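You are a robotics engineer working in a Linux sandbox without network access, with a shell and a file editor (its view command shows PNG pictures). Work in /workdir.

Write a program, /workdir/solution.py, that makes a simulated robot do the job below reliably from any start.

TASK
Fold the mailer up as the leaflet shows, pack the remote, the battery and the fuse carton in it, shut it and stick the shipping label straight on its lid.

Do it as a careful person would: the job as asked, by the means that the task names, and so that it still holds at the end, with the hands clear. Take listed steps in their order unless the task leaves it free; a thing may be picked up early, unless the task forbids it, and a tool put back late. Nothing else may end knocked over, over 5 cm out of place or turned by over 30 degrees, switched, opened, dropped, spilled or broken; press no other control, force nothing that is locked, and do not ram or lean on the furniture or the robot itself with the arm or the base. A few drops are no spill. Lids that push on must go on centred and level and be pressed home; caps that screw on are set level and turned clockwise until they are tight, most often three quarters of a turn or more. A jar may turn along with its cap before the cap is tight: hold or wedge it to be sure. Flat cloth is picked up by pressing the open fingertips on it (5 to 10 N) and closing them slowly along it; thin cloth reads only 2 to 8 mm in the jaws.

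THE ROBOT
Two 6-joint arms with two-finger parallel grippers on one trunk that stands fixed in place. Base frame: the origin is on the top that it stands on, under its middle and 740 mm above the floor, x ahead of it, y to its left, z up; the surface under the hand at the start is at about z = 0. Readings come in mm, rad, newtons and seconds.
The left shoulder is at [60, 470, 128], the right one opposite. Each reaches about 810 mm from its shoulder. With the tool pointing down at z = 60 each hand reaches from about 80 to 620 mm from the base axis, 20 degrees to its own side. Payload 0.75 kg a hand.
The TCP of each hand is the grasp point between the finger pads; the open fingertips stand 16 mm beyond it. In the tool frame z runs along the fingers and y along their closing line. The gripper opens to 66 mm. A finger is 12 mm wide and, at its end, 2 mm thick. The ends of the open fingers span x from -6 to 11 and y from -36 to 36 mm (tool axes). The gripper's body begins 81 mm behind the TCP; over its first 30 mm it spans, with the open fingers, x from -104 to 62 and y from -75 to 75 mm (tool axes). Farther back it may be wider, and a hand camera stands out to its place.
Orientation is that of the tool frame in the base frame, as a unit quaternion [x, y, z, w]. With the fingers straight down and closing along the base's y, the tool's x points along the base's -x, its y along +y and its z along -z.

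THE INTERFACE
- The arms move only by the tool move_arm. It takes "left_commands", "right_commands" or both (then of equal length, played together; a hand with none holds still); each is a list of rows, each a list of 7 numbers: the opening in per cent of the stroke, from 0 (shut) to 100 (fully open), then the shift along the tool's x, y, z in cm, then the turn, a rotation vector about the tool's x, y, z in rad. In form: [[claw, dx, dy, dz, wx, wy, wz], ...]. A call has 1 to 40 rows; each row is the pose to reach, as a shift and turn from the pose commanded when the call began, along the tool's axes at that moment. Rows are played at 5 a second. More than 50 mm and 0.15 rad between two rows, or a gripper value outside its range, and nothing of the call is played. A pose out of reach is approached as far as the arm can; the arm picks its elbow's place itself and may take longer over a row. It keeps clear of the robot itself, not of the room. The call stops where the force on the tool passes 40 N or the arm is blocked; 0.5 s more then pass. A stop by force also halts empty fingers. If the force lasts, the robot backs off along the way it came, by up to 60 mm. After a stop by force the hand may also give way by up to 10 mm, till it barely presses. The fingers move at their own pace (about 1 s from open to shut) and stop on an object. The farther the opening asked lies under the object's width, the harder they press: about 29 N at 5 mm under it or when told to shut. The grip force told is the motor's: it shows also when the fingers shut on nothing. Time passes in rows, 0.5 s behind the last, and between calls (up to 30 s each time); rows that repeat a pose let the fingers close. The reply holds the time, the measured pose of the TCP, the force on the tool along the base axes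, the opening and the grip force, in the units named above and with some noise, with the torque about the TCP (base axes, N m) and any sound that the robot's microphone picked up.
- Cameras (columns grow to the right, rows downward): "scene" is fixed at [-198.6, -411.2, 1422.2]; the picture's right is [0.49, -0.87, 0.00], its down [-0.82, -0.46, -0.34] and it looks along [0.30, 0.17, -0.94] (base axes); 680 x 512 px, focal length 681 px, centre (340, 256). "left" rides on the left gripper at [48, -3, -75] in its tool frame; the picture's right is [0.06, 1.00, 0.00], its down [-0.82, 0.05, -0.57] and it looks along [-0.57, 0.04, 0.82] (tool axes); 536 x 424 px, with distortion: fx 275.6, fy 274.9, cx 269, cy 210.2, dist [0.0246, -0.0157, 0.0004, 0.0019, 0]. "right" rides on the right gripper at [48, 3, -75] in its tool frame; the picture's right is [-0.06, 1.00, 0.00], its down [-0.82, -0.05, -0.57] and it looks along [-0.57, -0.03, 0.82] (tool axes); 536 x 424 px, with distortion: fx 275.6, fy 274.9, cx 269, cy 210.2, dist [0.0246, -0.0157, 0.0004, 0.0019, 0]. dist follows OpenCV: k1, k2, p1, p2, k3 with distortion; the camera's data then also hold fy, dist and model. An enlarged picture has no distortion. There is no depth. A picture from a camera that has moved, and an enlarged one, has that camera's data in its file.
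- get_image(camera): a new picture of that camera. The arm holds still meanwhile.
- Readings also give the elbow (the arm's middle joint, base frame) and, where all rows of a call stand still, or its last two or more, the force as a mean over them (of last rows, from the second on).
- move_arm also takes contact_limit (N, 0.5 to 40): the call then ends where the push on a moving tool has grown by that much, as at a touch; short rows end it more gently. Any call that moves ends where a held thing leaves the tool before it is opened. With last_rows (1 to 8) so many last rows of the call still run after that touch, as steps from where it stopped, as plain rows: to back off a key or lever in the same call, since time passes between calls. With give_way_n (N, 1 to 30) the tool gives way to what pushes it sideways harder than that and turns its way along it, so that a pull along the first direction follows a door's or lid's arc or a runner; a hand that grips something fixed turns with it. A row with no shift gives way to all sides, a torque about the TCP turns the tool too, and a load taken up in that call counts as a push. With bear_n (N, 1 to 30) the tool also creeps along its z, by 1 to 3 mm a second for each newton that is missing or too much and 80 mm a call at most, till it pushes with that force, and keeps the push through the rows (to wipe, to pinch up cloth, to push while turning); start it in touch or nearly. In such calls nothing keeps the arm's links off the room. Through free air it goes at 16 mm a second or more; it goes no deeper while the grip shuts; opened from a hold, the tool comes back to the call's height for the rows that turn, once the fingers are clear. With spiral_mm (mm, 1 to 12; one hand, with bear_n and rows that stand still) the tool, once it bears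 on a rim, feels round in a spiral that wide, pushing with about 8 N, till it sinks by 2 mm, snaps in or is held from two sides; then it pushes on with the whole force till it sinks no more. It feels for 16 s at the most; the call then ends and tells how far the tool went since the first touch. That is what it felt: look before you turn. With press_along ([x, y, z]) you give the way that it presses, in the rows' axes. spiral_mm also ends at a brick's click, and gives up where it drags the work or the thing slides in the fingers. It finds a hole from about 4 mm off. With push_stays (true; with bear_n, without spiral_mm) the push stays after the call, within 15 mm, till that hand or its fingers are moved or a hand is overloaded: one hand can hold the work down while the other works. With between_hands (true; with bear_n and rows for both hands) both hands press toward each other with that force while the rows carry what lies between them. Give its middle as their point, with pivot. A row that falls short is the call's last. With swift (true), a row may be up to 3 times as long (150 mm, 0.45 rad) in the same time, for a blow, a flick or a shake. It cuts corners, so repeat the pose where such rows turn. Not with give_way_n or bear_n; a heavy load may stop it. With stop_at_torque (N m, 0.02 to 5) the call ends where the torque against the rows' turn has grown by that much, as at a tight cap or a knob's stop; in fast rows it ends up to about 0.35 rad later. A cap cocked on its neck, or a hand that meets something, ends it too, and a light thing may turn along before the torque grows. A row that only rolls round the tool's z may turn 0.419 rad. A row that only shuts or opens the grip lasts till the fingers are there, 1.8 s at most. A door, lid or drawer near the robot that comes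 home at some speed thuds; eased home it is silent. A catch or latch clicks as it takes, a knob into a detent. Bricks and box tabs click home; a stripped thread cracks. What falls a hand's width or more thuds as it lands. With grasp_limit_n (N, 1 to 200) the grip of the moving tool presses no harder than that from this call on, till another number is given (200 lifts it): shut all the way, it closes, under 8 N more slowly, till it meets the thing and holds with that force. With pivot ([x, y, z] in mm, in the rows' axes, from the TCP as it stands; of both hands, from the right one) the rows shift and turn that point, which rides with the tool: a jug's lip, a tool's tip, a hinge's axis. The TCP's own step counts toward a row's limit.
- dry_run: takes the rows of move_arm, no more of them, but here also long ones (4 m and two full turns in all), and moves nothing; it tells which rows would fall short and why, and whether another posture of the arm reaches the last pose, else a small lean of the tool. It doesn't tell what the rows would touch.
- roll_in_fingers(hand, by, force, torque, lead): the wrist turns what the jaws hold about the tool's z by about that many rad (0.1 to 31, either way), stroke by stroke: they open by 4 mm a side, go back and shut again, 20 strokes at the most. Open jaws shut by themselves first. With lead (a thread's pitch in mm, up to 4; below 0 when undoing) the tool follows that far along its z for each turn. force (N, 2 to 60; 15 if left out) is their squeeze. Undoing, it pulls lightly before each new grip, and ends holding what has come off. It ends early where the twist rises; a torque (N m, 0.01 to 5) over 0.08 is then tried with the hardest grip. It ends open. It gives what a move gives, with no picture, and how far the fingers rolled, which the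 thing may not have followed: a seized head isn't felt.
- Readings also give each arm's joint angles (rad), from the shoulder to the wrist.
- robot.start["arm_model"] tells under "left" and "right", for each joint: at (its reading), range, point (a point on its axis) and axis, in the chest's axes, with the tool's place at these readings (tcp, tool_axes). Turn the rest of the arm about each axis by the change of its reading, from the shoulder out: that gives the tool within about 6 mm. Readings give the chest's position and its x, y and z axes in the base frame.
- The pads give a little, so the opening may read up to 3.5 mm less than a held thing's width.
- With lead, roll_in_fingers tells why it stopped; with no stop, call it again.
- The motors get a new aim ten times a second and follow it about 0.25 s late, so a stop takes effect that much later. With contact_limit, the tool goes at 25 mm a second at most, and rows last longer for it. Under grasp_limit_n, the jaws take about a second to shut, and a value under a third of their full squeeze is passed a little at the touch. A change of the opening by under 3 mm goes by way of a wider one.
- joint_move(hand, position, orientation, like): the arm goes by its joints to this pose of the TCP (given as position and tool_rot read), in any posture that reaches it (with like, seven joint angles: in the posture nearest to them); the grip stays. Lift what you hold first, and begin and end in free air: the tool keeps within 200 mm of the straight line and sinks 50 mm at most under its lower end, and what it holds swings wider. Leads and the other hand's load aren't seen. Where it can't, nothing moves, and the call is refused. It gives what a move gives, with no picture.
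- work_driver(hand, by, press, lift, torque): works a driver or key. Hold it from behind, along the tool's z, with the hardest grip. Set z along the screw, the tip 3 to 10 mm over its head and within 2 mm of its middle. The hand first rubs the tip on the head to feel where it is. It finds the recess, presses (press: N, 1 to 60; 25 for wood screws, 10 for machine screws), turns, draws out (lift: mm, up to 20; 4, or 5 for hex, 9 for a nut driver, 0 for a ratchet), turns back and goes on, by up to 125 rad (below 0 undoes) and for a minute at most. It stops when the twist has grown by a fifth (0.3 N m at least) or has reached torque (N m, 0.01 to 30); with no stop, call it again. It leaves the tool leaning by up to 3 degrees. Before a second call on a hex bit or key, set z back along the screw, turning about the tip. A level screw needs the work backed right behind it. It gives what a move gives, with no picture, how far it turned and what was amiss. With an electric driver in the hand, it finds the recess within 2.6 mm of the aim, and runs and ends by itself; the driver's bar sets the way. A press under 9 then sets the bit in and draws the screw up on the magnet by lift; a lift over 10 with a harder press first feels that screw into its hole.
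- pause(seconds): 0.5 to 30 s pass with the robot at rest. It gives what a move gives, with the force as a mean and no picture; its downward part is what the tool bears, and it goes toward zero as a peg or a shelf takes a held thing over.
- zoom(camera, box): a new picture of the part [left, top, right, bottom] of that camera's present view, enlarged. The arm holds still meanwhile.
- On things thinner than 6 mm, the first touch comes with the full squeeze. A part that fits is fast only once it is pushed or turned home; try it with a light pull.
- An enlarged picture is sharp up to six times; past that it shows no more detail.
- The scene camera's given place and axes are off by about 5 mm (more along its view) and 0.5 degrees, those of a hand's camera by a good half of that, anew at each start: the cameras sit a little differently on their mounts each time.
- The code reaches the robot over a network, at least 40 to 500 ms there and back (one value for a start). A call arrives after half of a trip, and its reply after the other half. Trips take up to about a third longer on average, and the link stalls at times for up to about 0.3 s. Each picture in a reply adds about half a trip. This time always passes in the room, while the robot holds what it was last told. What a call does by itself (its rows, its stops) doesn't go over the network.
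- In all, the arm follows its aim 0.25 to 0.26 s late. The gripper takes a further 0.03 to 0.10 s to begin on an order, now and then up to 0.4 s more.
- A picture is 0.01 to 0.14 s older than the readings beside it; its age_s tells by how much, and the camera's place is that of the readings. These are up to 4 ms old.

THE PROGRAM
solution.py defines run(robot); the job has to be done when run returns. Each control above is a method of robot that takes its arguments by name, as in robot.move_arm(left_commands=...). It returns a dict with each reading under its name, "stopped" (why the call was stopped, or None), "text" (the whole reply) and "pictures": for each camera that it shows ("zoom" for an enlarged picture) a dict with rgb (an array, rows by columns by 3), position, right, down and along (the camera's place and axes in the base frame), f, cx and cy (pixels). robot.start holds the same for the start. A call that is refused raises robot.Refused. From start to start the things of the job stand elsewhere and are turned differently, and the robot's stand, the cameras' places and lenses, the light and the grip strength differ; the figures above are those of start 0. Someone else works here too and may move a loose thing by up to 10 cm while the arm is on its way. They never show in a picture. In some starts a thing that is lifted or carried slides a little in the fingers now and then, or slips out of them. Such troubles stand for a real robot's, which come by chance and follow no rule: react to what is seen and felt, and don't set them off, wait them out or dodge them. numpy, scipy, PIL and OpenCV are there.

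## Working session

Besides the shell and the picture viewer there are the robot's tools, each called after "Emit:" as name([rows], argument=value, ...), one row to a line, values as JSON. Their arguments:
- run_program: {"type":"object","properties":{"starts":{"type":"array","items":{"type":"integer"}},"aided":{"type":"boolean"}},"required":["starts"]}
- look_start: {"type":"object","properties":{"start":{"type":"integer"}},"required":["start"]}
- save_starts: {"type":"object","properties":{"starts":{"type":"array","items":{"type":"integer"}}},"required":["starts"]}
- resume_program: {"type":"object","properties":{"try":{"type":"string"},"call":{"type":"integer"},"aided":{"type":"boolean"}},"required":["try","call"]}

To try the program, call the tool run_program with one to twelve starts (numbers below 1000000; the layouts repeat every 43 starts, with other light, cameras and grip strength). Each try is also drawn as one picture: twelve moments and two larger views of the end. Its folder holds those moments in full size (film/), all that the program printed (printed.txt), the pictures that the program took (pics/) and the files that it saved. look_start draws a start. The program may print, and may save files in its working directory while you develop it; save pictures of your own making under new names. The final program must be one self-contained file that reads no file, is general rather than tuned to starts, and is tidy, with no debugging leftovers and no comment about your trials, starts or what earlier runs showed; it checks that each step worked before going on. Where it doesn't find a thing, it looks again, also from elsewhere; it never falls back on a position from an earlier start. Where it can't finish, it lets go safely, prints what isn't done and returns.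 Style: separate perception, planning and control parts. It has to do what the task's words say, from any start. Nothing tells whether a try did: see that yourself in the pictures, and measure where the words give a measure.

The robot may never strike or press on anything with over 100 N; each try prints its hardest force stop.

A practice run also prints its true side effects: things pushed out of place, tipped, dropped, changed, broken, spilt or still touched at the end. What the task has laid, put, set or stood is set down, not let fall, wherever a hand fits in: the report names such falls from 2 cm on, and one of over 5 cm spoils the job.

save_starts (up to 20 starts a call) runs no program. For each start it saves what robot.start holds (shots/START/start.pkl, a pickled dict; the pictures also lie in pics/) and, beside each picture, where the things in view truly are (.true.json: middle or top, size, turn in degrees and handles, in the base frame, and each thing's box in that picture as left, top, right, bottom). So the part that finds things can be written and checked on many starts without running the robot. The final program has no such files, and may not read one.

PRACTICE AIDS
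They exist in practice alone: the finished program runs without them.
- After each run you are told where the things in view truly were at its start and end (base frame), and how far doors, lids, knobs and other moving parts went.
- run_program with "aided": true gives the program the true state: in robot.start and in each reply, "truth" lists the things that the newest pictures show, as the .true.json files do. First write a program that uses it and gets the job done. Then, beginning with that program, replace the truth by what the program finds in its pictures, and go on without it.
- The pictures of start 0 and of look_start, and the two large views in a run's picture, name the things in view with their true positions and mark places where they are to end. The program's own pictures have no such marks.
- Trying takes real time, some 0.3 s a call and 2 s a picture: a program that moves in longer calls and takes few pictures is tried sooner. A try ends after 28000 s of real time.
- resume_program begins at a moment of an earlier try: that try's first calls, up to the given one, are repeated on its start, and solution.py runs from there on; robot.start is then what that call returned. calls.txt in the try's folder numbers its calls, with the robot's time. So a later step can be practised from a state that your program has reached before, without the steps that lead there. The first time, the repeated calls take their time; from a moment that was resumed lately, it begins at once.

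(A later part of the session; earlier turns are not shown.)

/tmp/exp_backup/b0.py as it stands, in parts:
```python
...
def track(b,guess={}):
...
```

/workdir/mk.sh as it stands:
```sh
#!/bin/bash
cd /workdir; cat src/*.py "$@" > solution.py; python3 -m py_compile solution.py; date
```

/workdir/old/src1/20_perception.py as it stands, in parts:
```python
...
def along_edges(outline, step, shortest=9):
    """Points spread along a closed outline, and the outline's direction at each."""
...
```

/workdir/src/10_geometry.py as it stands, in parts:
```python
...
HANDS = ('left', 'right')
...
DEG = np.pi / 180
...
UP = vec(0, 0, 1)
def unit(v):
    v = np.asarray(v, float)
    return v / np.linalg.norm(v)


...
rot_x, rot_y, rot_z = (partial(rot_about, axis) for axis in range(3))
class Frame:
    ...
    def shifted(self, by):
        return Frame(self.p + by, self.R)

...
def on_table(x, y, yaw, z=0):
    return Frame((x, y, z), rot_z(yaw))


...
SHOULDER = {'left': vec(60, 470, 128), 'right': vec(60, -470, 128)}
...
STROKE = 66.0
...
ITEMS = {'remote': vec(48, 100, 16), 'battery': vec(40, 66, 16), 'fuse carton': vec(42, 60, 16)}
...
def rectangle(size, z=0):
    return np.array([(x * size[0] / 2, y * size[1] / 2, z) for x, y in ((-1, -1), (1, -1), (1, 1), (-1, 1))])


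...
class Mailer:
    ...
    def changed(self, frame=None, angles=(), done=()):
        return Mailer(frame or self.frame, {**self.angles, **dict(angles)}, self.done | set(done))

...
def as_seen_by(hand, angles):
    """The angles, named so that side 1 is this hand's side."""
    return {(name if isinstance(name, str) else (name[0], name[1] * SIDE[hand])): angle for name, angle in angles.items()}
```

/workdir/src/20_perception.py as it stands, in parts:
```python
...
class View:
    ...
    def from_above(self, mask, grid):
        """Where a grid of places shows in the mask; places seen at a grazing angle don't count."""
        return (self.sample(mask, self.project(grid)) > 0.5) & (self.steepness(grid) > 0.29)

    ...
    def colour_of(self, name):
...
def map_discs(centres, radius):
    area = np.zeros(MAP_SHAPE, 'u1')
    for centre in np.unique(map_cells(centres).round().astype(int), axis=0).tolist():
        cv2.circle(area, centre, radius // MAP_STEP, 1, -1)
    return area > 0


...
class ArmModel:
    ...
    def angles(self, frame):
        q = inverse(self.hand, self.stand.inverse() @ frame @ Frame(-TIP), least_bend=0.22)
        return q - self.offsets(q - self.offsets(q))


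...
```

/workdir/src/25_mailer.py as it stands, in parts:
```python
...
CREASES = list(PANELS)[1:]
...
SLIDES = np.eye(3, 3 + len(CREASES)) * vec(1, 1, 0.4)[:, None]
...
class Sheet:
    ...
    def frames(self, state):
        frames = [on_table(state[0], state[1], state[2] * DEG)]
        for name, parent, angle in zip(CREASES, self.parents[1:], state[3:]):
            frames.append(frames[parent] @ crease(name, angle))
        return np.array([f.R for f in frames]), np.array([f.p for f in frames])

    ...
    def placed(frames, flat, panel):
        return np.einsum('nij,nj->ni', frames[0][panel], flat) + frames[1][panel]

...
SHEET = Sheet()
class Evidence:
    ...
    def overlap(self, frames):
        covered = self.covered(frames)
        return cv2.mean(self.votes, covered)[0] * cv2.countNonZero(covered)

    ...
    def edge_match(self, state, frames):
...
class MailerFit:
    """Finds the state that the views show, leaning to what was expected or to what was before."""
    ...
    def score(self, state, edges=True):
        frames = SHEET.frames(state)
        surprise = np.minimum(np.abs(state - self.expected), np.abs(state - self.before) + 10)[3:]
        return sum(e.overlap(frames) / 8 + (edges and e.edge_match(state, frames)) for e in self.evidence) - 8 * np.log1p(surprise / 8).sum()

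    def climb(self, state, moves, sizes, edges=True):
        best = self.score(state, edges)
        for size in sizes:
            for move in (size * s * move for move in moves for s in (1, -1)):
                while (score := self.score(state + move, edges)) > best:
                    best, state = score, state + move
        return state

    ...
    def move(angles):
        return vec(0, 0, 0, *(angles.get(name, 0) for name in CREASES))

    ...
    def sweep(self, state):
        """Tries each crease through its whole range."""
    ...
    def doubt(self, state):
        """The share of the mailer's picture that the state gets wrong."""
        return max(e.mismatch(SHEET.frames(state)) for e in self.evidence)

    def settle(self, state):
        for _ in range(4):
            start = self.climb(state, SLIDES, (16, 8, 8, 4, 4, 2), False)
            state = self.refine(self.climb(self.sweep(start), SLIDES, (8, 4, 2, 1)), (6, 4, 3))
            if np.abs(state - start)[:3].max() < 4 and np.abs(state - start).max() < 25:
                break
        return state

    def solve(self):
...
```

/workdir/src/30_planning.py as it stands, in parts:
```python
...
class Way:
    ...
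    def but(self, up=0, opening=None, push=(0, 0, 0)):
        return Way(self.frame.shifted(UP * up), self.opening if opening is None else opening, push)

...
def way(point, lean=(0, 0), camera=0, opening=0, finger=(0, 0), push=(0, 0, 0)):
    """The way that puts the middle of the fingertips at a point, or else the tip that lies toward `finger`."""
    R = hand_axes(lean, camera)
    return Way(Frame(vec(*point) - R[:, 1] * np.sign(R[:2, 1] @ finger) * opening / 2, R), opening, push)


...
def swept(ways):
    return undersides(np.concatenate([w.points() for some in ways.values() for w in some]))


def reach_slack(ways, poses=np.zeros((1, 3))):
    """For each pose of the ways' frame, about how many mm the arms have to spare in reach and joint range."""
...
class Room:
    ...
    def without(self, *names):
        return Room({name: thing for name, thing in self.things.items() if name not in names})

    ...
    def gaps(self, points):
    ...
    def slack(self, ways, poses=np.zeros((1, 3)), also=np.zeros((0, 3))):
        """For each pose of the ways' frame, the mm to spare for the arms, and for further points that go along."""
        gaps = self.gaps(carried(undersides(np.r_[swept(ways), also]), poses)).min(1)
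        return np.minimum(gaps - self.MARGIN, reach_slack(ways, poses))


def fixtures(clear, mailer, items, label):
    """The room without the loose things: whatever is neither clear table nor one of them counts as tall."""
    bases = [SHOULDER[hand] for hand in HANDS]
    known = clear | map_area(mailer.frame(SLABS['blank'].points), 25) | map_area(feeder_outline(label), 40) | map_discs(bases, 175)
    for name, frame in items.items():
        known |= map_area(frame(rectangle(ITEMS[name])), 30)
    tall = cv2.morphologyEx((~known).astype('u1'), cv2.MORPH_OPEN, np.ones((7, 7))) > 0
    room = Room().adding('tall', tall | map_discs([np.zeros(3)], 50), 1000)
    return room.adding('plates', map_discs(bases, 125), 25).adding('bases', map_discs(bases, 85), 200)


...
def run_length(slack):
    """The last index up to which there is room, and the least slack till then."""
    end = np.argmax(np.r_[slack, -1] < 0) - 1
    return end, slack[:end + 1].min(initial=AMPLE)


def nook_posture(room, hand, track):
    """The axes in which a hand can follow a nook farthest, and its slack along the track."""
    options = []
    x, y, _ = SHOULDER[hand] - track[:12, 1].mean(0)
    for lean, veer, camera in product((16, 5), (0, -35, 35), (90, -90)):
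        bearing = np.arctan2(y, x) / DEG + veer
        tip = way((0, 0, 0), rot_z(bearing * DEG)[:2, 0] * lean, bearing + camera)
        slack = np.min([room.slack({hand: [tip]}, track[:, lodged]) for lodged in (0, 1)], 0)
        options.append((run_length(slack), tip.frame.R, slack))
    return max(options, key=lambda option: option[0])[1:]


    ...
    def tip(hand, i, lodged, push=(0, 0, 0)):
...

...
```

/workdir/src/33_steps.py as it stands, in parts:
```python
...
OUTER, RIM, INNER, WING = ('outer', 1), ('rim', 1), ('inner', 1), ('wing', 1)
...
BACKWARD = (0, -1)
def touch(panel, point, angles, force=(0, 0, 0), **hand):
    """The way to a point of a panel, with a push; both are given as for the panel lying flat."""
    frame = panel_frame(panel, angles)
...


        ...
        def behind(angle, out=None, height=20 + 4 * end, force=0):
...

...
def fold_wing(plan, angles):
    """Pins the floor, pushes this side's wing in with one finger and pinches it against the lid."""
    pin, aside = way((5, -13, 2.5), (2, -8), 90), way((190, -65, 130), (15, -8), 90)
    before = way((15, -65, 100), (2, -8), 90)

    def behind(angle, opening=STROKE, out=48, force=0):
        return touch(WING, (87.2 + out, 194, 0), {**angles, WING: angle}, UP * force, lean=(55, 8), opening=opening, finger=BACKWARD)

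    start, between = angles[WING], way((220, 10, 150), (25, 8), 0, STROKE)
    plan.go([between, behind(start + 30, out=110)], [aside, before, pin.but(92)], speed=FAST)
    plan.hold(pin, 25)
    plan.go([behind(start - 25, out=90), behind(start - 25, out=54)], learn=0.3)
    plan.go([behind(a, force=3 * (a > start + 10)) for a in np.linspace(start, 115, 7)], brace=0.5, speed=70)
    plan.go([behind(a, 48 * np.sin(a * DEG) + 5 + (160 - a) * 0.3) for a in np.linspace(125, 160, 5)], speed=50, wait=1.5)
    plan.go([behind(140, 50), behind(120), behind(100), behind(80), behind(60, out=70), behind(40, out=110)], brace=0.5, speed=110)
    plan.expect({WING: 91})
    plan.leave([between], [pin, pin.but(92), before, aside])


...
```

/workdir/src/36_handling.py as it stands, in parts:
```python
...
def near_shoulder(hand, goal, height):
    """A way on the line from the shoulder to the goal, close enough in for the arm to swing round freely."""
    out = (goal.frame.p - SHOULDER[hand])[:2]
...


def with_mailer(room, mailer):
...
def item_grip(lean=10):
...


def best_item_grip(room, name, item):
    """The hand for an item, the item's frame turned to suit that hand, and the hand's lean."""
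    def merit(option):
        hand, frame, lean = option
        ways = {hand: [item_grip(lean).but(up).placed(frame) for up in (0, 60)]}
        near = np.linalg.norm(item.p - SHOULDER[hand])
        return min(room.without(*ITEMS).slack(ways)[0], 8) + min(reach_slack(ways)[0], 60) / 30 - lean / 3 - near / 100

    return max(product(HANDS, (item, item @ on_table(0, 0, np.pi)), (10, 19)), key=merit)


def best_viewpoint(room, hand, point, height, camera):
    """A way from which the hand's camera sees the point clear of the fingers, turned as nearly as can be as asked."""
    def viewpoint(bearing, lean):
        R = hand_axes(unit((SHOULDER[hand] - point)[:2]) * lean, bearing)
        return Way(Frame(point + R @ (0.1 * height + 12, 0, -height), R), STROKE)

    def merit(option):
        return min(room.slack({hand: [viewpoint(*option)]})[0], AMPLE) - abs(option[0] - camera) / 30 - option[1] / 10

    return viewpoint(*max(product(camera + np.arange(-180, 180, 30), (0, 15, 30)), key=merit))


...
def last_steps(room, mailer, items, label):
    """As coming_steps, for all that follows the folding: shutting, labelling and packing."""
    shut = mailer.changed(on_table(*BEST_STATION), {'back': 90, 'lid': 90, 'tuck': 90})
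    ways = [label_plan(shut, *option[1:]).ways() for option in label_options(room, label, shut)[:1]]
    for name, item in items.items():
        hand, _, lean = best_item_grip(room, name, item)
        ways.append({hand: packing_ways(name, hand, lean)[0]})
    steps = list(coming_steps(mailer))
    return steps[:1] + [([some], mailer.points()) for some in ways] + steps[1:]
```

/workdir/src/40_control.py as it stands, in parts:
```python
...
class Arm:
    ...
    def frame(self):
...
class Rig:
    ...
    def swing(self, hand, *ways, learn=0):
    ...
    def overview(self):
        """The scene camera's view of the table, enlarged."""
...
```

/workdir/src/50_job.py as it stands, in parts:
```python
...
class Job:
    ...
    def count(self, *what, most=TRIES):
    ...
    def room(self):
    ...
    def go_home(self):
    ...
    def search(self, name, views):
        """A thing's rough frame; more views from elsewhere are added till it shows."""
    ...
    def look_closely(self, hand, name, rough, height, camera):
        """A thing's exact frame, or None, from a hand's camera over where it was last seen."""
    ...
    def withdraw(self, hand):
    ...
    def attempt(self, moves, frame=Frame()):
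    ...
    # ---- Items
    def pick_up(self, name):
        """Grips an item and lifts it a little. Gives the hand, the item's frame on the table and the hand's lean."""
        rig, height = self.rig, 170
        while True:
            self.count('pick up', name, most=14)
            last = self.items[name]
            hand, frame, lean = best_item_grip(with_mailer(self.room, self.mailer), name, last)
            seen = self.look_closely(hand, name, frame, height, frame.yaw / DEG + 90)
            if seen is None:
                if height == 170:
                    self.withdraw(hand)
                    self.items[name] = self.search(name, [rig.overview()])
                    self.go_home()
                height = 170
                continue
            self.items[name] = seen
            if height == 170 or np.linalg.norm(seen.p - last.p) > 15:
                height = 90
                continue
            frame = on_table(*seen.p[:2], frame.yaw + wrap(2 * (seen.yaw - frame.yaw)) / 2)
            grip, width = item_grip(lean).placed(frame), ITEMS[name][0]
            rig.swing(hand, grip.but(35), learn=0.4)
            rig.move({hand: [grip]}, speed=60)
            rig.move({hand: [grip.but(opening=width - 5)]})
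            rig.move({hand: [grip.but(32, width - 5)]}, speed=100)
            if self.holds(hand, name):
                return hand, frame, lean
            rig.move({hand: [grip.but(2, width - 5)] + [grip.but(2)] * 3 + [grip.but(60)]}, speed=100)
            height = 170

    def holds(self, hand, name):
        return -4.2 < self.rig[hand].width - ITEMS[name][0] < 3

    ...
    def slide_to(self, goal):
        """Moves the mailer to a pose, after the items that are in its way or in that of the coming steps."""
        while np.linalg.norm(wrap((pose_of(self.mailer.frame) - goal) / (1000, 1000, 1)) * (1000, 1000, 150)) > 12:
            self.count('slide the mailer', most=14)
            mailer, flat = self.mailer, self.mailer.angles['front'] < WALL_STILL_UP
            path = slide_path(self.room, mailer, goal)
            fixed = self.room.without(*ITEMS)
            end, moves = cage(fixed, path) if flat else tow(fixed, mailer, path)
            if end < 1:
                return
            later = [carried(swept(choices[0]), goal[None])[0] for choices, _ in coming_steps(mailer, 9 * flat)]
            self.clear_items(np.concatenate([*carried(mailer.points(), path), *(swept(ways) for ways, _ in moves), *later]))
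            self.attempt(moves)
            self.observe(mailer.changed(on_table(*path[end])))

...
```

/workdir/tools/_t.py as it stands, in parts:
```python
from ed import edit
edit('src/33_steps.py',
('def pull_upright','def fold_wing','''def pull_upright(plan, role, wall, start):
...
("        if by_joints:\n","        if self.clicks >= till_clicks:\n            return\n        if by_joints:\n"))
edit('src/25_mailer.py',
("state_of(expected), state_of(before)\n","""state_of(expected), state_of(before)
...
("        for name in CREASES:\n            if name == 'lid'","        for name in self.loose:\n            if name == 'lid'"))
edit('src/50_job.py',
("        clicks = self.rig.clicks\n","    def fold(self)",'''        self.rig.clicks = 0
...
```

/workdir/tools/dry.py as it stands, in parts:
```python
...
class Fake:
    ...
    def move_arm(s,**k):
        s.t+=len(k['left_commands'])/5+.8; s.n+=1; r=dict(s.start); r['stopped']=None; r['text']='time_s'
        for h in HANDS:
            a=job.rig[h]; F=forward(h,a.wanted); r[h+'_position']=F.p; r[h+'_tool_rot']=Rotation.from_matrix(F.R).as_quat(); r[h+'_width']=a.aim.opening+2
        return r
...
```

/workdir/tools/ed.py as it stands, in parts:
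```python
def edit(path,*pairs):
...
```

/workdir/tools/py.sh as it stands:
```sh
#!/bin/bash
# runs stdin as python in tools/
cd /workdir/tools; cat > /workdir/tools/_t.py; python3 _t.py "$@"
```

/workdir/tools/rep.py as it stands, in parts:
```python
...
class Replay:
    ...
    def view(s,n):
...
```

```bash
cd /workdir; tools/py.sh <<'E'
from ed import edit
edit('src/33_steps.py',
("    def behind(angle, opening=STROKE, out=48, force=0):","    start, between = angles[WING]",'''    def behind(angle, opening=STROKE, out=47, force=0):
        give = np.interp(angle, (60, 115), (1, 0)) * (force > 0)  # back wall and lid bend forward under the push
        bent = {'back': angles['back'] + (91 - angles['back']) * give, 'lid': angles['lid'] + 12 * give, WING: angle}
        return touch(WING, (87.2 + out, np.interp(angle, (60, 115), (184, 194)), 0), bent, UP * force,
                     lean=(55, 8), opening=opening, finger=BACKWARD)

'''),
("force=3 * (a > start + 10)","force=3.5 * (a > start)"))
edit('src/25_mailer.py',
("    def settle(self, state):\n","""    def sway(self, state):
        \"\"\"The move of the floor that leaves the tops of the standing walls where they are.\"\"\"
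        return rot_z(state[2] * DEG)[:2, 1] @ SLIDES[:2] + self.move({'front': -0.8, 'back': 0.8, 'lid': -0.8})

    def settle(self, state):
"""),
("self.climb(self.sweep(start), SLIDES, (8, 4, 2, 1))","self.climb(self.sweep(start), [self.sway(start), *SLIDES], (16, 8, 4, 2, 1))"))
edit('src/30_planning.py',
("""        options.append((run_length(slack), tip.frame.R, slack))
""","""        options.append((run_length(slack), tip.frame.R, slack))
"""),
("        slack = np.min([room.slack({hand: [tip]}, track[:, lodged]) for lodged in (0, 1)], 0)\n",
 "        slack = np.min([glide, *(room.slack({hand: [tip]}, track[:, lodged]) for lodged in (0, 1))], 0)\n"),
("    x, y, _ = SHOULDER[hand] - track[:12, 1].mean(0)\n","""    x, y, _ = SHOULDER[hand] - track[:12, 1].mean(0)
    # A fingertip that is pushed outward over the table digs in when it is near its shoulder.
    outward = (track[:, 1] - SHOULDER[hand])[:, :2] @ (1, 1j)
    heading = np.diff(np.r_[track[:1, 0], track[:, 1]], axis=0)[:, :2] @ (1, 1j)
    glide = np.abs(outward) - 305 * np.cos(np.angle(heading / outward))
"""),
("map_discs(bases, 85), 200)","map_discs(bases, 100), 200)"))
edit('src/50_job.py',("'slide the mailer', most=14","'slide the mailer', most=20"))
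E
python3 tools/fitm.py 037_start52 240 252; cat tools/dryall.sh tools/drysum.py; sed -n 80,140p tools/dry.py
```

```text
246 (272,30,-98.2) d(2,5,-1.6) F89 B90 L9 T-5 oR90 rR87 iR93 beR90 feR90 oL90 rL87 iL93 beL90 feL90 wL90 | ERR 0.7 -0.5 0.0 wR-16 [2.2s 0.024]
248 (272,30,-98.2) d(-0,20,1.4) F89 B91 L9 T-5 oR90 rR87 iR93 beR90 feR90 oL90 rL87 iL93 beL90 feL90 wL89 | ERR 0.7 -0.5 -0.0 wR-16 [2.2s 0.024]
250 (272,30,-98.2) d(-1,20,0.4) F89 B91 L8 T-4 oR90 rR87 iR93 beR90 feR90 oL90 rL87 iL93 beL90 feL90 wL89 | ERR 0.3 -0.4 -0.1 wR-14 [2.4s 0.021]
#!/bin/bash
cd /workdir; (timeout 560 python3 tools/dry.py $(seq 0 2 42) > /tmp/d0.txt 2>&1 & timeout 560 python3 tools/dry.py $(seq 1 2 42) > /tmp/d1.txt 2>&1; wait)
grep -hv '^   !' /tmp/d0.txt /tmp/d1.txt | sort -n | python3 -c "
import sys,re
for l in sys.stdin:
    if not l[0].isdigit(): print(l.rstrip()); continue
    print(l.split()[0],*re.findall(r'path-\d+|cage\S+|\w+\([lr]-\d+\)|FAIL.*',l),'tows',l.count('slide')-l.count('cage'),'park',l.count('PARK'),re.sub(r\"[' ]|ight|eft\",'',(re.findall(r'LABEL.*?\d\)(?= )',l)+[''])[0][5:]),end=' | ')
"
import re,sys,collections
C=collections.defaultdict(list)
for f in sys.argv[1:]:
    cur=[]
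    for l in open(f):
        if l.startswith('   !'): cur.append(l)
        else:
            n=l.split()[0]
            for w in cur:
                where,what=w[5:].rsplit('->',1)
                for k,v in re.findall(r"(HANDS|[lr]q\d|[lr]jump|[lr]:\([^)]*\)|[lr]:\w+) (\S+)",what):
                    C[(where[:48].strip(),re.sub(r"^[lr]:?|, -?1|[(')]",'',k))].append((n,v))
            cur=[]
for k,v in sorted(C.items(),key=lambda kv:-len(kv[1])):
    v=[x for x in v if x[0] not in '1 5 16 18 24 26 37 39 40'.split()] if 'all' not in __import__('os').environ else v
    if v: print(len(v),k[0],'|',k[1],' '.join(f'{a}:{b}' for a,b in v[:3]))
    globals()[name]=g
spy('best_station',lambda r,*a:f'STATION{r*(1,1,1/DEG)}'); spy('parking_place',lambda r,*a:f'PARK {a[1][:3]}{r.p[:2]}')
spy('label_options',lambda r,*a:f'LABEL {r[0][0]:.0f}{r[0][1:]}' if r else 'NOLABEL'); spy('cage',lambda r,ro,p:f'cage{r[0]}/{len(p)-1}')
spy('slide_path',lambda r,ro,m,g:f'path{ro.without(*ITEMS).gaps(carried(m.points(),r[2:])).min():.0f}')
for n in map(int,[a for a in sys.argv[1:] if a!='-v']):
    fake=Fake(n); job=Job(fake); T=truth(n); F=lambda k,z=0:on_table(*T[k]['centre'][:2],T[k]['yaw']*DEG,z); LOG=[]; TAG.clear()
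    job.mailer=Mailer(F('mailer')); job.items={k:F(k) for k in ITEMS}; job.label=F('shipping label',75)
    g=map_grid(0); v=job.rig.scene; tab=clear_table([v])
    ys,xs=np.nonzero(cv2.morphologyEx(tab.astype('u1'),cv2.MORPH_OPEN,np.ones((5,5)))); clear=cv2.fillConvexPoly(np.zeros(MAP_SHAPE,'u1'),cv2.convexHull(np.c_[xs,ys].astype('i4')),1)>0
    if n not in(5,37): clear|=(g[...,0]>-80)&(g[...,0]<690)&(abs(g[...,1])<560)
    if 'leaflet' in T: clear&=~map_area(F('leaflet')(rectangle(T['leaflet']['size'])))
    else:
        w=cv2.morphologyEx((v.from_above((v.brightness>105)&~v.table&~v.card,g)&((g[...,0]>440)|(g[...,0]<0))).astype('u1'),cv2.MORPH_CLOSE,np.ones((25,25)))>0; clear&=~w
    job.fixed=fixtures(clear,job.mailer,job.items,job.label); ROOM=job.room
    try:
        for stage in('set_up','fold','pack','shut','stick'): getattr(job,stage)()
    except CannotGoOn as e: LOG.append('FAIL '+str(e))
    print(n,' '.join(LOG).replace('.]',']').replace('. ',' '),f't={fake.t:.0f} calls={fake.n}',flush=True)
```

```bash
cd /workdir; python3 tools/fitm.py 037_start52 246 246 -p; tools/py.sh <<'E'
from rep import *
R=Replay('037_start52')
for e in R.data:
    if e[0]=='mailer' and e[1][0]==246:
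        _,ns,exp,bef,true,got,fresh=e; views=[R.view(n) for n in ns]
        for h in HANDS: exp=exp.changed(None,{**as_seen_by(h,LATCHED),'front':86,'back':85})
        fit=MailerFit(views,exp,bef); s=fit.solve()
        for a in range(-8,28,3):
            s[3+CREASES.index(('wing',1))]=a; fr=SHEET.frames(s); print(a,round(fit.score(s)),[(round(x.overlap(fr)/8),round(x.edge_match(s,fr))) for x in fit.evidence],round(fit.doubt(s),3))
E
```

```text
246 (272,30,-98.2) d(2,5,-1.6) F89 B90 L9 T-5 oR90 rR87 iR93 beR90 feR90 oL90 rL87 iL93 beL90 feL90 wL90 | ERR 0.7 -0.5 0.0 wR-16 [1.7s 0.024]
-8 4446 [(1648, 666), (1594, 565)] 0.024
-5 4488 [(1648, 666), (1617, 581)] 0.024
-2 4548 [(1648, 671), (1642, 610)] 0.024
1 4515 [(1657, 666), (1646, 569)] 0.018
4 4514 [(1666, 662), (1646, 565)] 0.013
7 4561 [(1678, 676), (1646, 588)] 0.007
10 4625 [(1687, 696), (1646, 623)] 0.004
13 4642 [(1698, 698), (1646, 627)] 0.004
16 4605 [(1688, 700), (1646, 600)] 0.004
19 4568 [(1676, 693), (1646, 582)] 0.004
22 4518 [(1666, 676), (1646, 560)] 0.007
25 4490 [(1658, 665), (1646, 551)] 0.01
```

View /tmp/a.png

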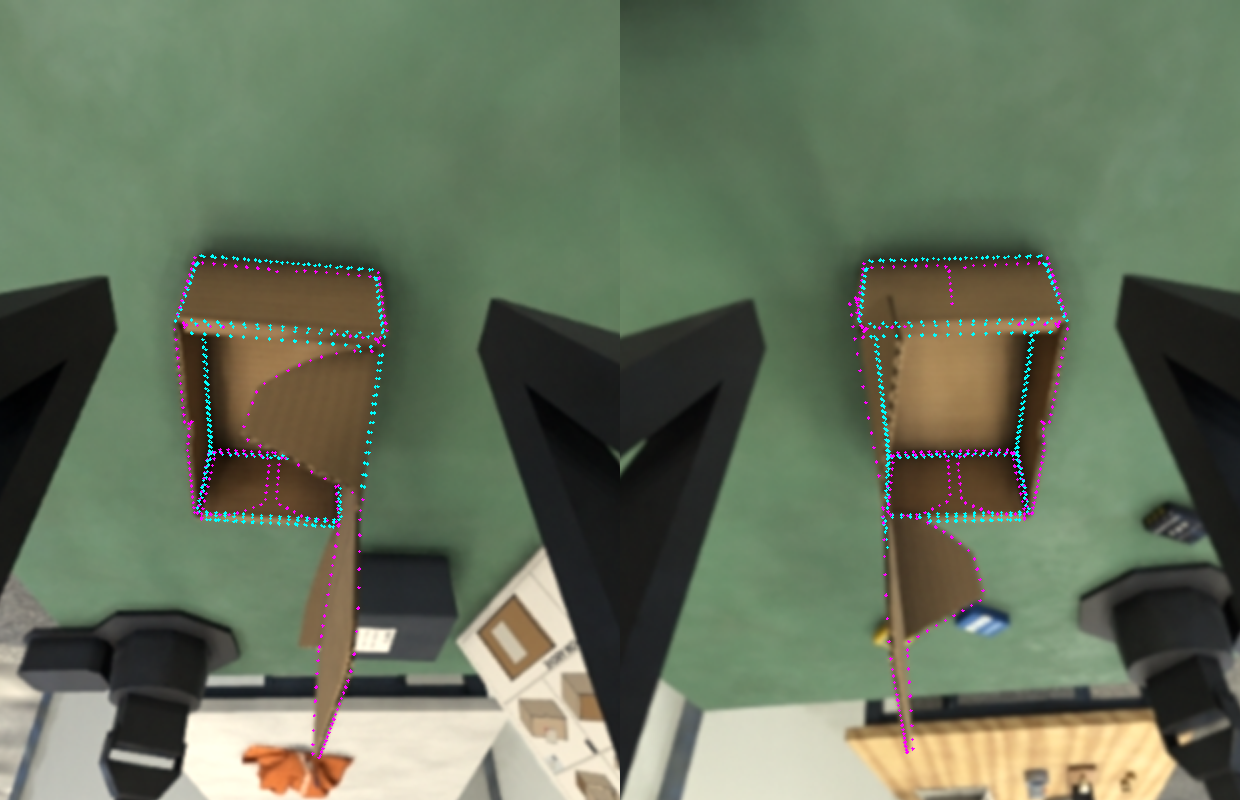

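```bash
cd /workdir; sed -n 1,175p src/20_perception.py
```

```text
# ======================================================================
# Perception: pictures, outlines and the true places of cameras and hands
# ======================================================================
TABLE_COLOUR = vec(79, 100, 77)
MAP_CORNER, MAP_SHAPE, MAP_STEP = vec(-200, -760), (380, 260), 4


class View:
    """A picture, balanced on the table's colour, with its lens and the frame (right, down, along) it was taken from."""

    def __init__(self, picture, frame=None):
        self.focal = vec(picture['f'], picture.get('fy', picture['f']))
        self.centre = vec(picture['cx'], picture['cy']) - 0.5
        self.dist = picture.get('dist')
        U, _, V = np.linalg.svd(np.c_[picture['right'], picture['down'], picture['along']])
        self.frame = frame or Frame(picture['position'], U @ V)
        self.rgb = cv2.GaussianBlur(picture['rgb'].astype('f4'), (0, 0), 0.7)
        red, green, blue = np.moveaxis(self.rgb, -1, 0)
        greenish = (green > 1.08 * red + 1) & (green > blue) & (green > 30)
        if greenish.mean() > 0.02:
            self.rgb *= TABLE_COLOUR / np.median(self.rgb[greenish][::7], 0)
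        self.brightness, self.redness, self.greenness = (red + green + blue) / 3, red - green, green - np.maximum(red, blue)
        self.hue, self.warmth = self.redness / (red + green + 10), (green - blue) / (green + blue + 10)
        self.table = self.greenness > 0.08 * green + 2
        self.card = (self.hue > 0.05) & (self.warmth > 0.06) & (self.warmth < 0.36)
        self.free = np.ones(self.table.shape, 'u1')

    def project(self, points, frame=None):
        X = (frame or self.frame).local(points)
        depth = np.maximum(X[..., 2], 1)
        x, y = X[..., 0] / depth, X[..., 1] / depth
        if self.dist is not None:
            k1, k2, p1, p2, _ = self.dist
            r = np.minimum(x * x + y * y, 2)
            gain, near = 1 + k1 * r + k2 * r * r, r < 2
            x, y = (x * gain + near * (2 * p1 * x * y + p2 * (r + 2 * x * x)),
                    y * gain + near * (p1 * (r + 2 * y * y) + 2 * p2 * x * y))
        return np.stack([x, y], -1) * self.focal + self.centre

    def hide(self, body):
        """Marks what a convex body covers as not to be seen."""
        hull = cv2.convexHull(self.project(body).astype('i4'))
        cv2.fillConvexPoly(self.free, hull, 0)
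        cv2.polylines(self.free, [hull], True, 0, 12)

    def sample(self, image, at):
        """The image's values at rows of places; NaN where these are hidden or out of view."""
        at = np.clip(at, -9, 9999).astype('f4')
        return cv2.remap(np.where(self.free, image, np.nan).astype('f4'), at[..., 0], at[..., 1], cv2.INTER_LINEAR, borderValue=np.nan)

    def from_above(self, mask, grid):
        """Where a grid of places shows in the mask; places seen at a grazing angle don't count."""
        return (self.sample(mask, self.project(grid)) > 0.5) & (self.steepness(grid) > 0.29)

    def steepness(self, points):
        ray = self.frame.p - points
        return ray[..., 2] / np.linalg.norm(ray, axis=-1)

    def colour_of(self, name):
        if name == 'remote':
            return (self.warmth > 0.38) & (self.hue > 0) & (self.brightness > 45)
        if name == 'fuse carton':
            return (self.warmth < -0.1) & (self.hue < -0.12)
        if name == 'label':
            return (self.brightness > 135) & (np.abs(self.hue) < 0.06) & (np.abs(self.warmth) < 0.09)
        return (self.brightness < 62) & (np.abs(self.hue) < 0.1) & (np.abs(self.warmth) < 0.14) & ~self.table


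def map_cells(points):
    return (np.asarray(points)[..., :2] - MAP_CORNER) / MAP_STEP


def map_grid(z):
    row, column = np.indices(MAP_SHAPE)
    return np.stack([column * MAP_STEP + MAP_CORNER[0], row * MAP_STEP + MAP_CORNER[1], np.full(MAP_SHAPE, z)], -1)


def map_area(points, margin=0):
    """The map's cells within a margin of a polygon."""
    area, outline = np.zeros(MAP_SHAPE, 'u1'), [map_cells(points).round().astype('i4')]
    cv2.fillPoly(area, outline, 1)
    return cv2.polylines(area, outline, True, 1, 1 + 2 * margin // MAP_STEP) > 0


def map_discs(centres, radius):
    area = np.zeros(MAP_SHAPE, 'u1')
    for centre in np.unique(map_cells(centres).round().astype(int), axis=0).tolist():
        cv2.circle(area, centre, radius // MAP_STEP, 1, -1)
    return area > 0


def clear_table(views):
    grid = map_grid(0)
    return np.any([view.from_above(view.table, grid) for view in views], 0)


def search(score, grid, outline, yaws):
    """The frame in which an outline best has high scores within it and low ones around, and how well, up to 1."""
    step = grid[0, 1, 0] - grid[0, 0, 0]
    half, best = int(np.linalg.norm(outline, axis=1).max() / step) + 4, (-np.inf,)
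    for yaw in yaws * DEG:
        shape = np.zeros((2 * half + 1, 2 * half + 1), 'f4')
        cv2.fillPoly(shape, [np.round((outline[:, :2] @ rot_z(yaw)[:2, :2].T / step + half) * 16).astype('i4')], 1, shift=4)
        pattern = 2 * shape - cv2.dilate(shape, cv2.getStructuringElement(cv2.MORPH_ELLIPSE, (7, 7)))
        match = cv2.filter2D(score.astype('f4'), -1, pattern / np.abs(pattern).sum(), borderType=cv2.BORDER_CONSTANT)
        x, y, z = grid[np.unravel_index(match.argmax(), match.shape)]
        best = max(best, (match.max(), x, y, yaw, z))
    return on_table(*best[1:]), best[0]


def search_blank(view):
    grid = map_grid(0)[::2, ::2]
    return search(1.0 * view.from_above(view.card, grid) - view.from_above(view.table, grid), grid, BLANK, np.arange(0, 360, 4))


# The things whose colours speak against a place being this thing's.
NOT_ON = {'remote': ['fuse carton'], 'battery': ['remote', 'fuse carton', 'label'], 'fuse carton': ['remote'], 'label': ['feeder']}


def search_thing(views, name):
    """An item's or the label's rough frame, or None."""
    size, grid = (LABEL, map_grid(FEEDER[2])) if name == 'label' else (ITEMS[name], map_grid(ITEMS[name][2] - 3))
    hits, misses = 0, 9 * map_discs([np.zeros(3)], 48)
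    for view in views:
        weight = view.steepness(grid) ** 4 * ~map_discs(list(SHOULDER.values()), 104)
        hits += weight * view.from_above(view.colour_of(name), grid)
        misses = misses + weight * view.from_above(np.any([view.table, view.card, *map(view.colour_of, NOT_ON[name])], 0), grid)
    filled = cv2.morphologyEx((hits > misses * (2 if name == 'battery' else 0.6)).astype('u1'), cv2.MORPH_CLOSE,
                              cv2.getStructuringElement(cv2.MORPH_ELLIPSE, (5, 5) if name == 'battery' else (9, 9)))
    frame, match = search(np.where(filled, 1, -1.0 * (misses > 0)), grid, rectangle(size - 3), np.arange(0, 180, 5))
    if match < 0.6:
        return None
    if name != 'label':
        return on_table(*frame.p[:2], frame.yaw)
    bare = np.any([view.from_above(view.table, grid) for view in views], 0)
    return min((frame, frame @ on_table(0, 0, np.pi)), key=lambda turned: bare[map_area(feeder_outline(turned))].mean())


def edge_normals(view, points, directions, outward, frame=None):
    """Where edge points show in the picture, and the edge's outward normal there."""
    at = view.project(points, frame)
    t = view.project(points + directions, frame) - at
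    normal = np.c_[t[:, 1], -t[:, 0]] / np.maximum(np.linalg.norm(t, axis=1), 1e-9)[:, None]
    return at, normal * np.sign(((view.project(points + outward, frame) - at) * normal).sum(1))[:, None]


def peaks(strength, offsets):
    """Each row's highest value and its place, found between the samples."""
    i = np.clip(strength.argmax(1), 1, len(offsets) - 2)
    a, b, c = (strength[np.arange(len(i)), i + k] for k in (-1, 0, 1))
    fine = np.clip((c - a) / np.maximum(2 * (2 * b - a - c), 1e-6), -0.5, 0.5)
    return b, offsets[i] + fine * (offsets[1] - offsets[0])


class Slab:
    """A flat thing's outline and thickness, and what in a view is above zero on it and below zero around it."""

    def __init__(self, outline, thickness, contrast, step):
        self.points, self.directions = along_edges(outline, step)
        self.thickness, self.contrast = thickness, contrast

    def edges(self, view, frame, reach, camera=None):
        """Points of the silhouette, where an edge shows near each, and that edge's normal."""
        points, directions, up = frame(self.points), self.directions @ frame.R.T, frame.R[:, 2]
        outward = np.cross(directions, up)
        points += np.outer((((camera or view.frame).p - points) * outward).sum(1) < 0, up * self.thickness)
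        at, normal = edge_normals(view, points, directions, outward, camera)
        offsets = np.arange(-reach - 3, reach + 3.1, 0.5)
        level = view.sample(self.contrast(view), at[:, None] + offsets[None, :, None] * normal[:, None])
        drop = np.where((level[:, :-12] > 3) & (level[:, 12:] < -3), level[:, 5:-7] - level[:, 7:-5], 0)
        strength, offset = peaks(np.nan_to_num(drop), offsets[6:-6])
        found = strength > 2
        return points[found], (at + offset[:, None] * normal)[found], normal[found]

    def fit(self, view, frame, reaches):
```

```bash
cd /workdir; sed -n 175,235p src/20_perception.py; sed -n 72,86p src/36_handling.py
```

```text
    def fit(self, view, frame, reaches):
        """Moves the frame in its plane till the outline lies on the picture's edges. None if too little of it does."""
        def moved(x):
            return frame @ on_table(x[0], x[1], x[2] / 100)

        def misfit(x):
            return ((view.project(moved(x)(frame.local(points))) - seen) * normal).sum(1)

        for reach in reaches:
            points, seen, normal = self.edges(view, frame, reach)
            if len(points) < 20:
                return None
            fit = least_squares(misfit, np.zeros(3), loss='cauchy', f_scale=reach / 5)
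            frame = moved(fit.x)
        return frame if (np.abs(fit.fun) < 2.5).sum() > 0.4 * len(self.points) else None


SLABS = {name: Slab(rectangle(size), size[2], lambda view: 7 - view.greenness, 2) for name, size in ITEMS.items()}
SLABS['blank'] = Slab(np.c_[BLANK, np.zeros(len(BLANK))], CARD, lambda view: view.redness, 5)
SLABS['label'] = Slab(rectangle(LABEL), 0, lambda view: cv2.morphologyEx(view.rgb[..., 2].copy(), cv2.MORPH_CLOSE, np.ones((5, 5))) - 115, 2)


def find_blank(view):
    frame, match = search_blank(view)
    return SLABS['blank'].fit(view, frame, (8, 4, 3)) if match > 0.35 else None


def find_thing(view, name):
    rough = search_thing([view], name)
    return rough and SLABS[name].fit(view, rough, (14, 7, 4))


def locate_camera(view, mailer, trust=0.02):
    """The camera's true frame, from the flat mailer's outline, and the weights of that frame's errors."""
    def moved(x):
        return Frame(view.frame.p + x[:3], rot(x[3:] / 300) @ view.frame.R)

    def misfit(x):
        return np.r_[((view.project(points, moved(x)) - seen) * normal).sum(1), x * trust]

    x = np.zeros(6)
    for reach in (40, 25, 15, 8, 4, 3):
        points, seen, normal = SLABS['blank'].edges(view, mailer, reach, moved(x))
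        if len(points) < 60:
            return None
        fit = least_squares(misfit, x, loss='cauchy', f_scale=max(reach / 6, 0.6), x_scale=10, max_nfev=12)
        x = fit.x
    if np.median(np.abs(fit.fun)) > 0.6:
        return None
    spread = np.linalg.inv(fit.jac.T @ fit.jac) + np.eye(6) * 0.3 ** 2
    return moved(x), np.linalg.cholesky(np.linalg.inv(spread)).T


def finger_outline(opening):
    """The edges of both fingers that the hand's camera sees against the ground, in the hand's frame."""
    points, directions, outward = [], [], []
    for s in (1, -1):
        for start, ahead, out, steps in (((-5, 0, 0), (1, 0, 0), (0, -1, 1), np.arange(2, 8.1, 0.5)),
                                         ((-5, 0, 0), (-0.36, 0.114, -1), (-1, -1, 0), np.arange(2, 25, 2)),
                                         ((5, 1.5, 0), (0.27, 0.45, -1), (1, 0, 0), np.arange(2, 25, 2))):
            mirror = vec(1, s, 1)
    return [beside] + [Way(Frame(p, put.frame.R), put.opening) for p in ((u / 2, -50, 112), (u * 0.6, 0, 104))] + [put.but(22)], put


LABEL_GRIPS = {(bend, s * skew, camera) for (bend, skew), s, camera in product(((60, 0), (55, 25), (45, 45), (35, 65)), (1, -1), (0, 180))}


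def label_pinch(skew):
    """Where on the label the fingers pinch, turned so that the hand comes from -y."""
    return on_table(12 * np.sin(skew * DEG), FEEDER_LIP - 5 - 6 * abs(np.sin(skew * DEG)), skew * DEG)


def peel_label(bend, skew, camera):
    """Ways in the label's frame: to its free end, under it to bend it up and pinch it, and off the feeder."""
    lip = Frame((0, FEEDER_LIP, 0))
    pinch = lip @ Frame(R=rot_x(-bend * DEG)) @ lip.inverse() @ label_pinch(skew) @ way((0, 0, 0), (0, -90), camera).frame
```

```bash
cd /workdir; tools/py.sh <<'E'
from ed import edit
edit('src/25_mailer.py',("        for _ in range(4):\n            start","        for _ in range(5):\n            start"),("np.abs(state - start).max() < 25","np.abs(state - start).max() < 10"))
edit('src/36_handling.py',
("def best_item_grip","def best_viewpoint",'''def spare(room, hand, ways):
    """The mm to spare for a hand that may come close to things."""
    return min(room.gaps(swept({hand: ways})).min() - 3, reach_slack({hand: ways})[0])


def best_item_grip(room, name, item):
    """The hand for an item, the item's frame turned to suit that hand, the hand's lean, and the mm to spare."""
    def merit(option):
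        hand, _, lean, slack = option
        return min(slack, 16) + min(slack, 60) / 30 - lean / 3 - np.linalg.norm(item.p - SHOULDER[hand]) / 100

    return max(((hand, frame, lean, spare(room.without(name), hand, [item_grip(lean).but(up).placed(frame) for up in (0, 40)]))
                for hand, frame, lean in product(HANDS, (item, item @ on_table(0, 0, np.pi)), (10, 19))), key=merit)


def nudge(room, name, item):
    """The hand and the ways that push an item toward where it can be gripped, and the item's frame by then."""
    options, others = [], room.without(name)
    for quarter in range(4):
        along = (item.R @ rot_z(quarter * np.pi / 2))[:, 0]
        pushed = item.shifted(60 * along)
        gain = min(best_item_grip(room, name, pushed)[3], 30)
        free = others.gaps(pushed(along_edges(rectangle(ITEMS[name]), 10)[0])).min()
        for hand, lean, camera in product(HANDS, (5, 22, 38), (90, -90)):
            x, y, _ = SHOULDER[hand] - item.p
            start = item.p - along * (ITEMS[name][quarter % 2] / 2 + 10 + 0.5 * lean) + 5 * UP
            ways = [way(start + along * by + UP * up, unit((x, y)) * lean, np.arctan2(y, x) / DEG + camera)
                    for by, up in ((0, 45), (0, 0), (72, 0), (60, 45))]
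            options.append((gain + 3 * min(spare(others, hand, ways), free, 6) - lean / 10, hand, ways, pushed))
    return max(options, key=lambda option: option[0])[1:]


'''),
("        hand, _, lean = best_item_grip(room, name, item)","        hand, _, lean, _ = best_item_grip(room, name, item)"))
edit('src/50_job.py',
("    def pick_up(self, name):","    def holds(",'''    def find_item(self, name):
        """Looks at an item from closer and closer, till it is where it was last seen. Gives the best grip on it."""
        height = 170
        while True:
            self.count('look at the', name, most=24)
            last = self.items[name]
            hand, frame, *_ = best_item_grip(with_mailer(self.room, self.mailer), name, last)
            seen = self.look_closely(hand, name, frame, height, frame.yaw / DEG + 90)
            if seen is None and height == 170:
                self.withdraw(hand)
                self.items[name] = self.search(name, [self.rig.overview()])
                self.go_home()
            elif seen:
                self.items[name] = seen
                grip = best_item_grip(with_mailer(self.room, self.mailer), name, seen)
                if grip[0] != hand:
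                    self.withdraw(hand)
                elif height < 170 and np.linalg.norm(seen.p - last.p) < 15 and np.cos(grip[1].yaw - frame.yaw) > 0:
                    return grip
            height = 90 if seen else 170

    def pick_up(self, name):
        """Grips an item and lifts it a little. Gives the hand, the item's frame on the table and the hand's lean."""
        rig, squeeze = self.rig, ITEMS[name][0] - 5
        while True:
            self.count('pick up the', name, most=9)
            hand, frame, lean, slack = self.find_item(name)
            if slack < 0:
                self.withdraw(hand)
                hand, ways, self.items[name] = nudge(with_mailer(self.room, self.mailer), name, frame)
                rig.swing(hand, near_shoulder(hand, ways[0], 220), ways[0])
                self.attempt([({hand: ways[1:]}, dict(speed=70))])
                self.withdraw(hand)
                continue
            grip = item_grip(lean).placed(frame)
            rig.swing(hand, grip.but(35), learn=0.4)
            self.attempt([({hand: [grip]}, dict(speed=60)), ({hand: [grip.but(0, squeeze)]}, {}),
                          ({hand: [grip.but(32, squeeze)]}, dict(speed=100))])
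            if self.holds(hand, name):
                return hand, frame, lean
            if rig[hand].aim.opening == squeeze and rig[hand].width > squeeze + 1:
                self.attempt([({hand: [grip.but(2, squeeze)] + [grip.but(2)] * 3 + [grip.but(60)]}, dict(speed=100))])

'''))
edit('src/20_perception.py',("def locate_camera(",'''def seen_in_box(views, box, name):
    """The places over the box's floor, in its frame and 2 mm apart, that show an item's colour."""
    u, v = np.mgrid[-88:89:2, -56:57:2]
    places = np.stack([u, v, np.full(u.shape, ITEMS[name][2])], -1)
    return places[np.any([view.from_above(view.colour_of(name), box(places)) for view in views], 0)]


def locate_camera('''))
E
for n in 39 4 9; do timeout 300 python3 tools/dry.py $n 2>&1 | cut -c1-330; done
```

```text
   ! go_home: self.rig.move({hand: [HOME.on_side_of(hand).p ->  r:tall -79
   ! slide ->  r:tall -11
   ! slide ->  r:tall 3
   ! raise_front: plan.go([under(6)] + [under(a, min(5.5, a / 10), n ->  HANDS 3
   ! fold_wing: plan.go([between, behind(start + 30, out=110)], [a ->  rjump 0.69 lq5 -3.12..3.02 ljump 6.14
   ! fold_wing: plan.leave([between], [pin, pin.but(92), before, a ->  lq5 -3.09..3.14 ljump 6.13
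   ! swing: self.move({hand: ways}, FAST, 0.73, learn, by ->  r:tall -5
39 STATION[285  75 -83] path-6 cage15/39 slide PARK rem[ 53 259] slide PARK bat[249 423] slide path34 cage14/28 slide path38 cage15/19 slide path41 cage12/12 slide raise_fro(r7) raise_bac(l15) fold_ears(l18) STATION[315 150 -83] path55 slide PARK bat[309 483] slide fold_ears(r17) break_sid(r23) STATION[270  75 -83] path33 slide 
   ! raise_front: plan.go([under(6)] + [under(a, min(5.5, a / 10), n ->  HANDS 3
4 STATION[300  75 -83] path-13 cage16/16 slide PARK rem[475 342] slide PARK bat[329 401] slide raise_fro(r22) raise_bac(l9) fold_ears(l16) fold_ears(r11) break_sid(l9) roll_side(l4) roll_side(l75) break_sid(r1) roll_side(r10) roll_side(r57) fold_wing(l10) STATION[300   0 -97] path104 slide fold_wing(r21) LABEL 8('right', (60, 0,
   ! raise_front: plan.go([under(6)] + [under(a, min(5.5, a / 10), n ->  HANDS 3
9 STATION[300  60 -83] path37 cage11/11 slide PARK bat[ 65 270] slide raise_fro(r21) STATION[255  75 -97] path42 slide PARK fus[411 338] slide raise_bac(l16) fold_ears(l6) STATION[270  60 -83] path52 slide fold_ears(r16) break_sid(l25) roll_side(l28) roll_side(l67) STATION[285  45 -97] path33 slide break_sid(r15) roll_side(r14) 
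```

```bash
cd /workdir; sed -i "s/r\['text'\]='time_s'/r['text']='time_s'; r['heard']='click, click'/" tools/dry.py; sed -i 's/timeout 560/timeout 1500/g' tools/dryall.sh; echo "MOST = 3" > exp/m.py; ./mk.sh exp/dev2.py exp/m.py; timeout 500 python3 tools/devtest.py 2>&1 | tail -3; tail -5 /tmp/t_start22/out.txt | cut -c1-200; nohup tools/dryall.sh > /tmp/dryall.txt 2>&1 &
```

```text
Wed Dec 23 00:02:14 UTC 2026



@390 stick
  label (-7, ('right', (35, -65, 180), 1))
  #415 14s (300,0,-90.0) d(0,0,0.0)  ERR(45,13,-0.6) F86 B85 L96 oR90 rR87 iR93 beR90 oL90 rL87 iL93 beL90 feL90 wL91
   rem[-221  251    8] 164 t0 bat[-345   31    8] -37 t0 fus[-231 -124    8] 40 t0 shi[410 -20  75] 18 t0
END 14s real 27s 
```

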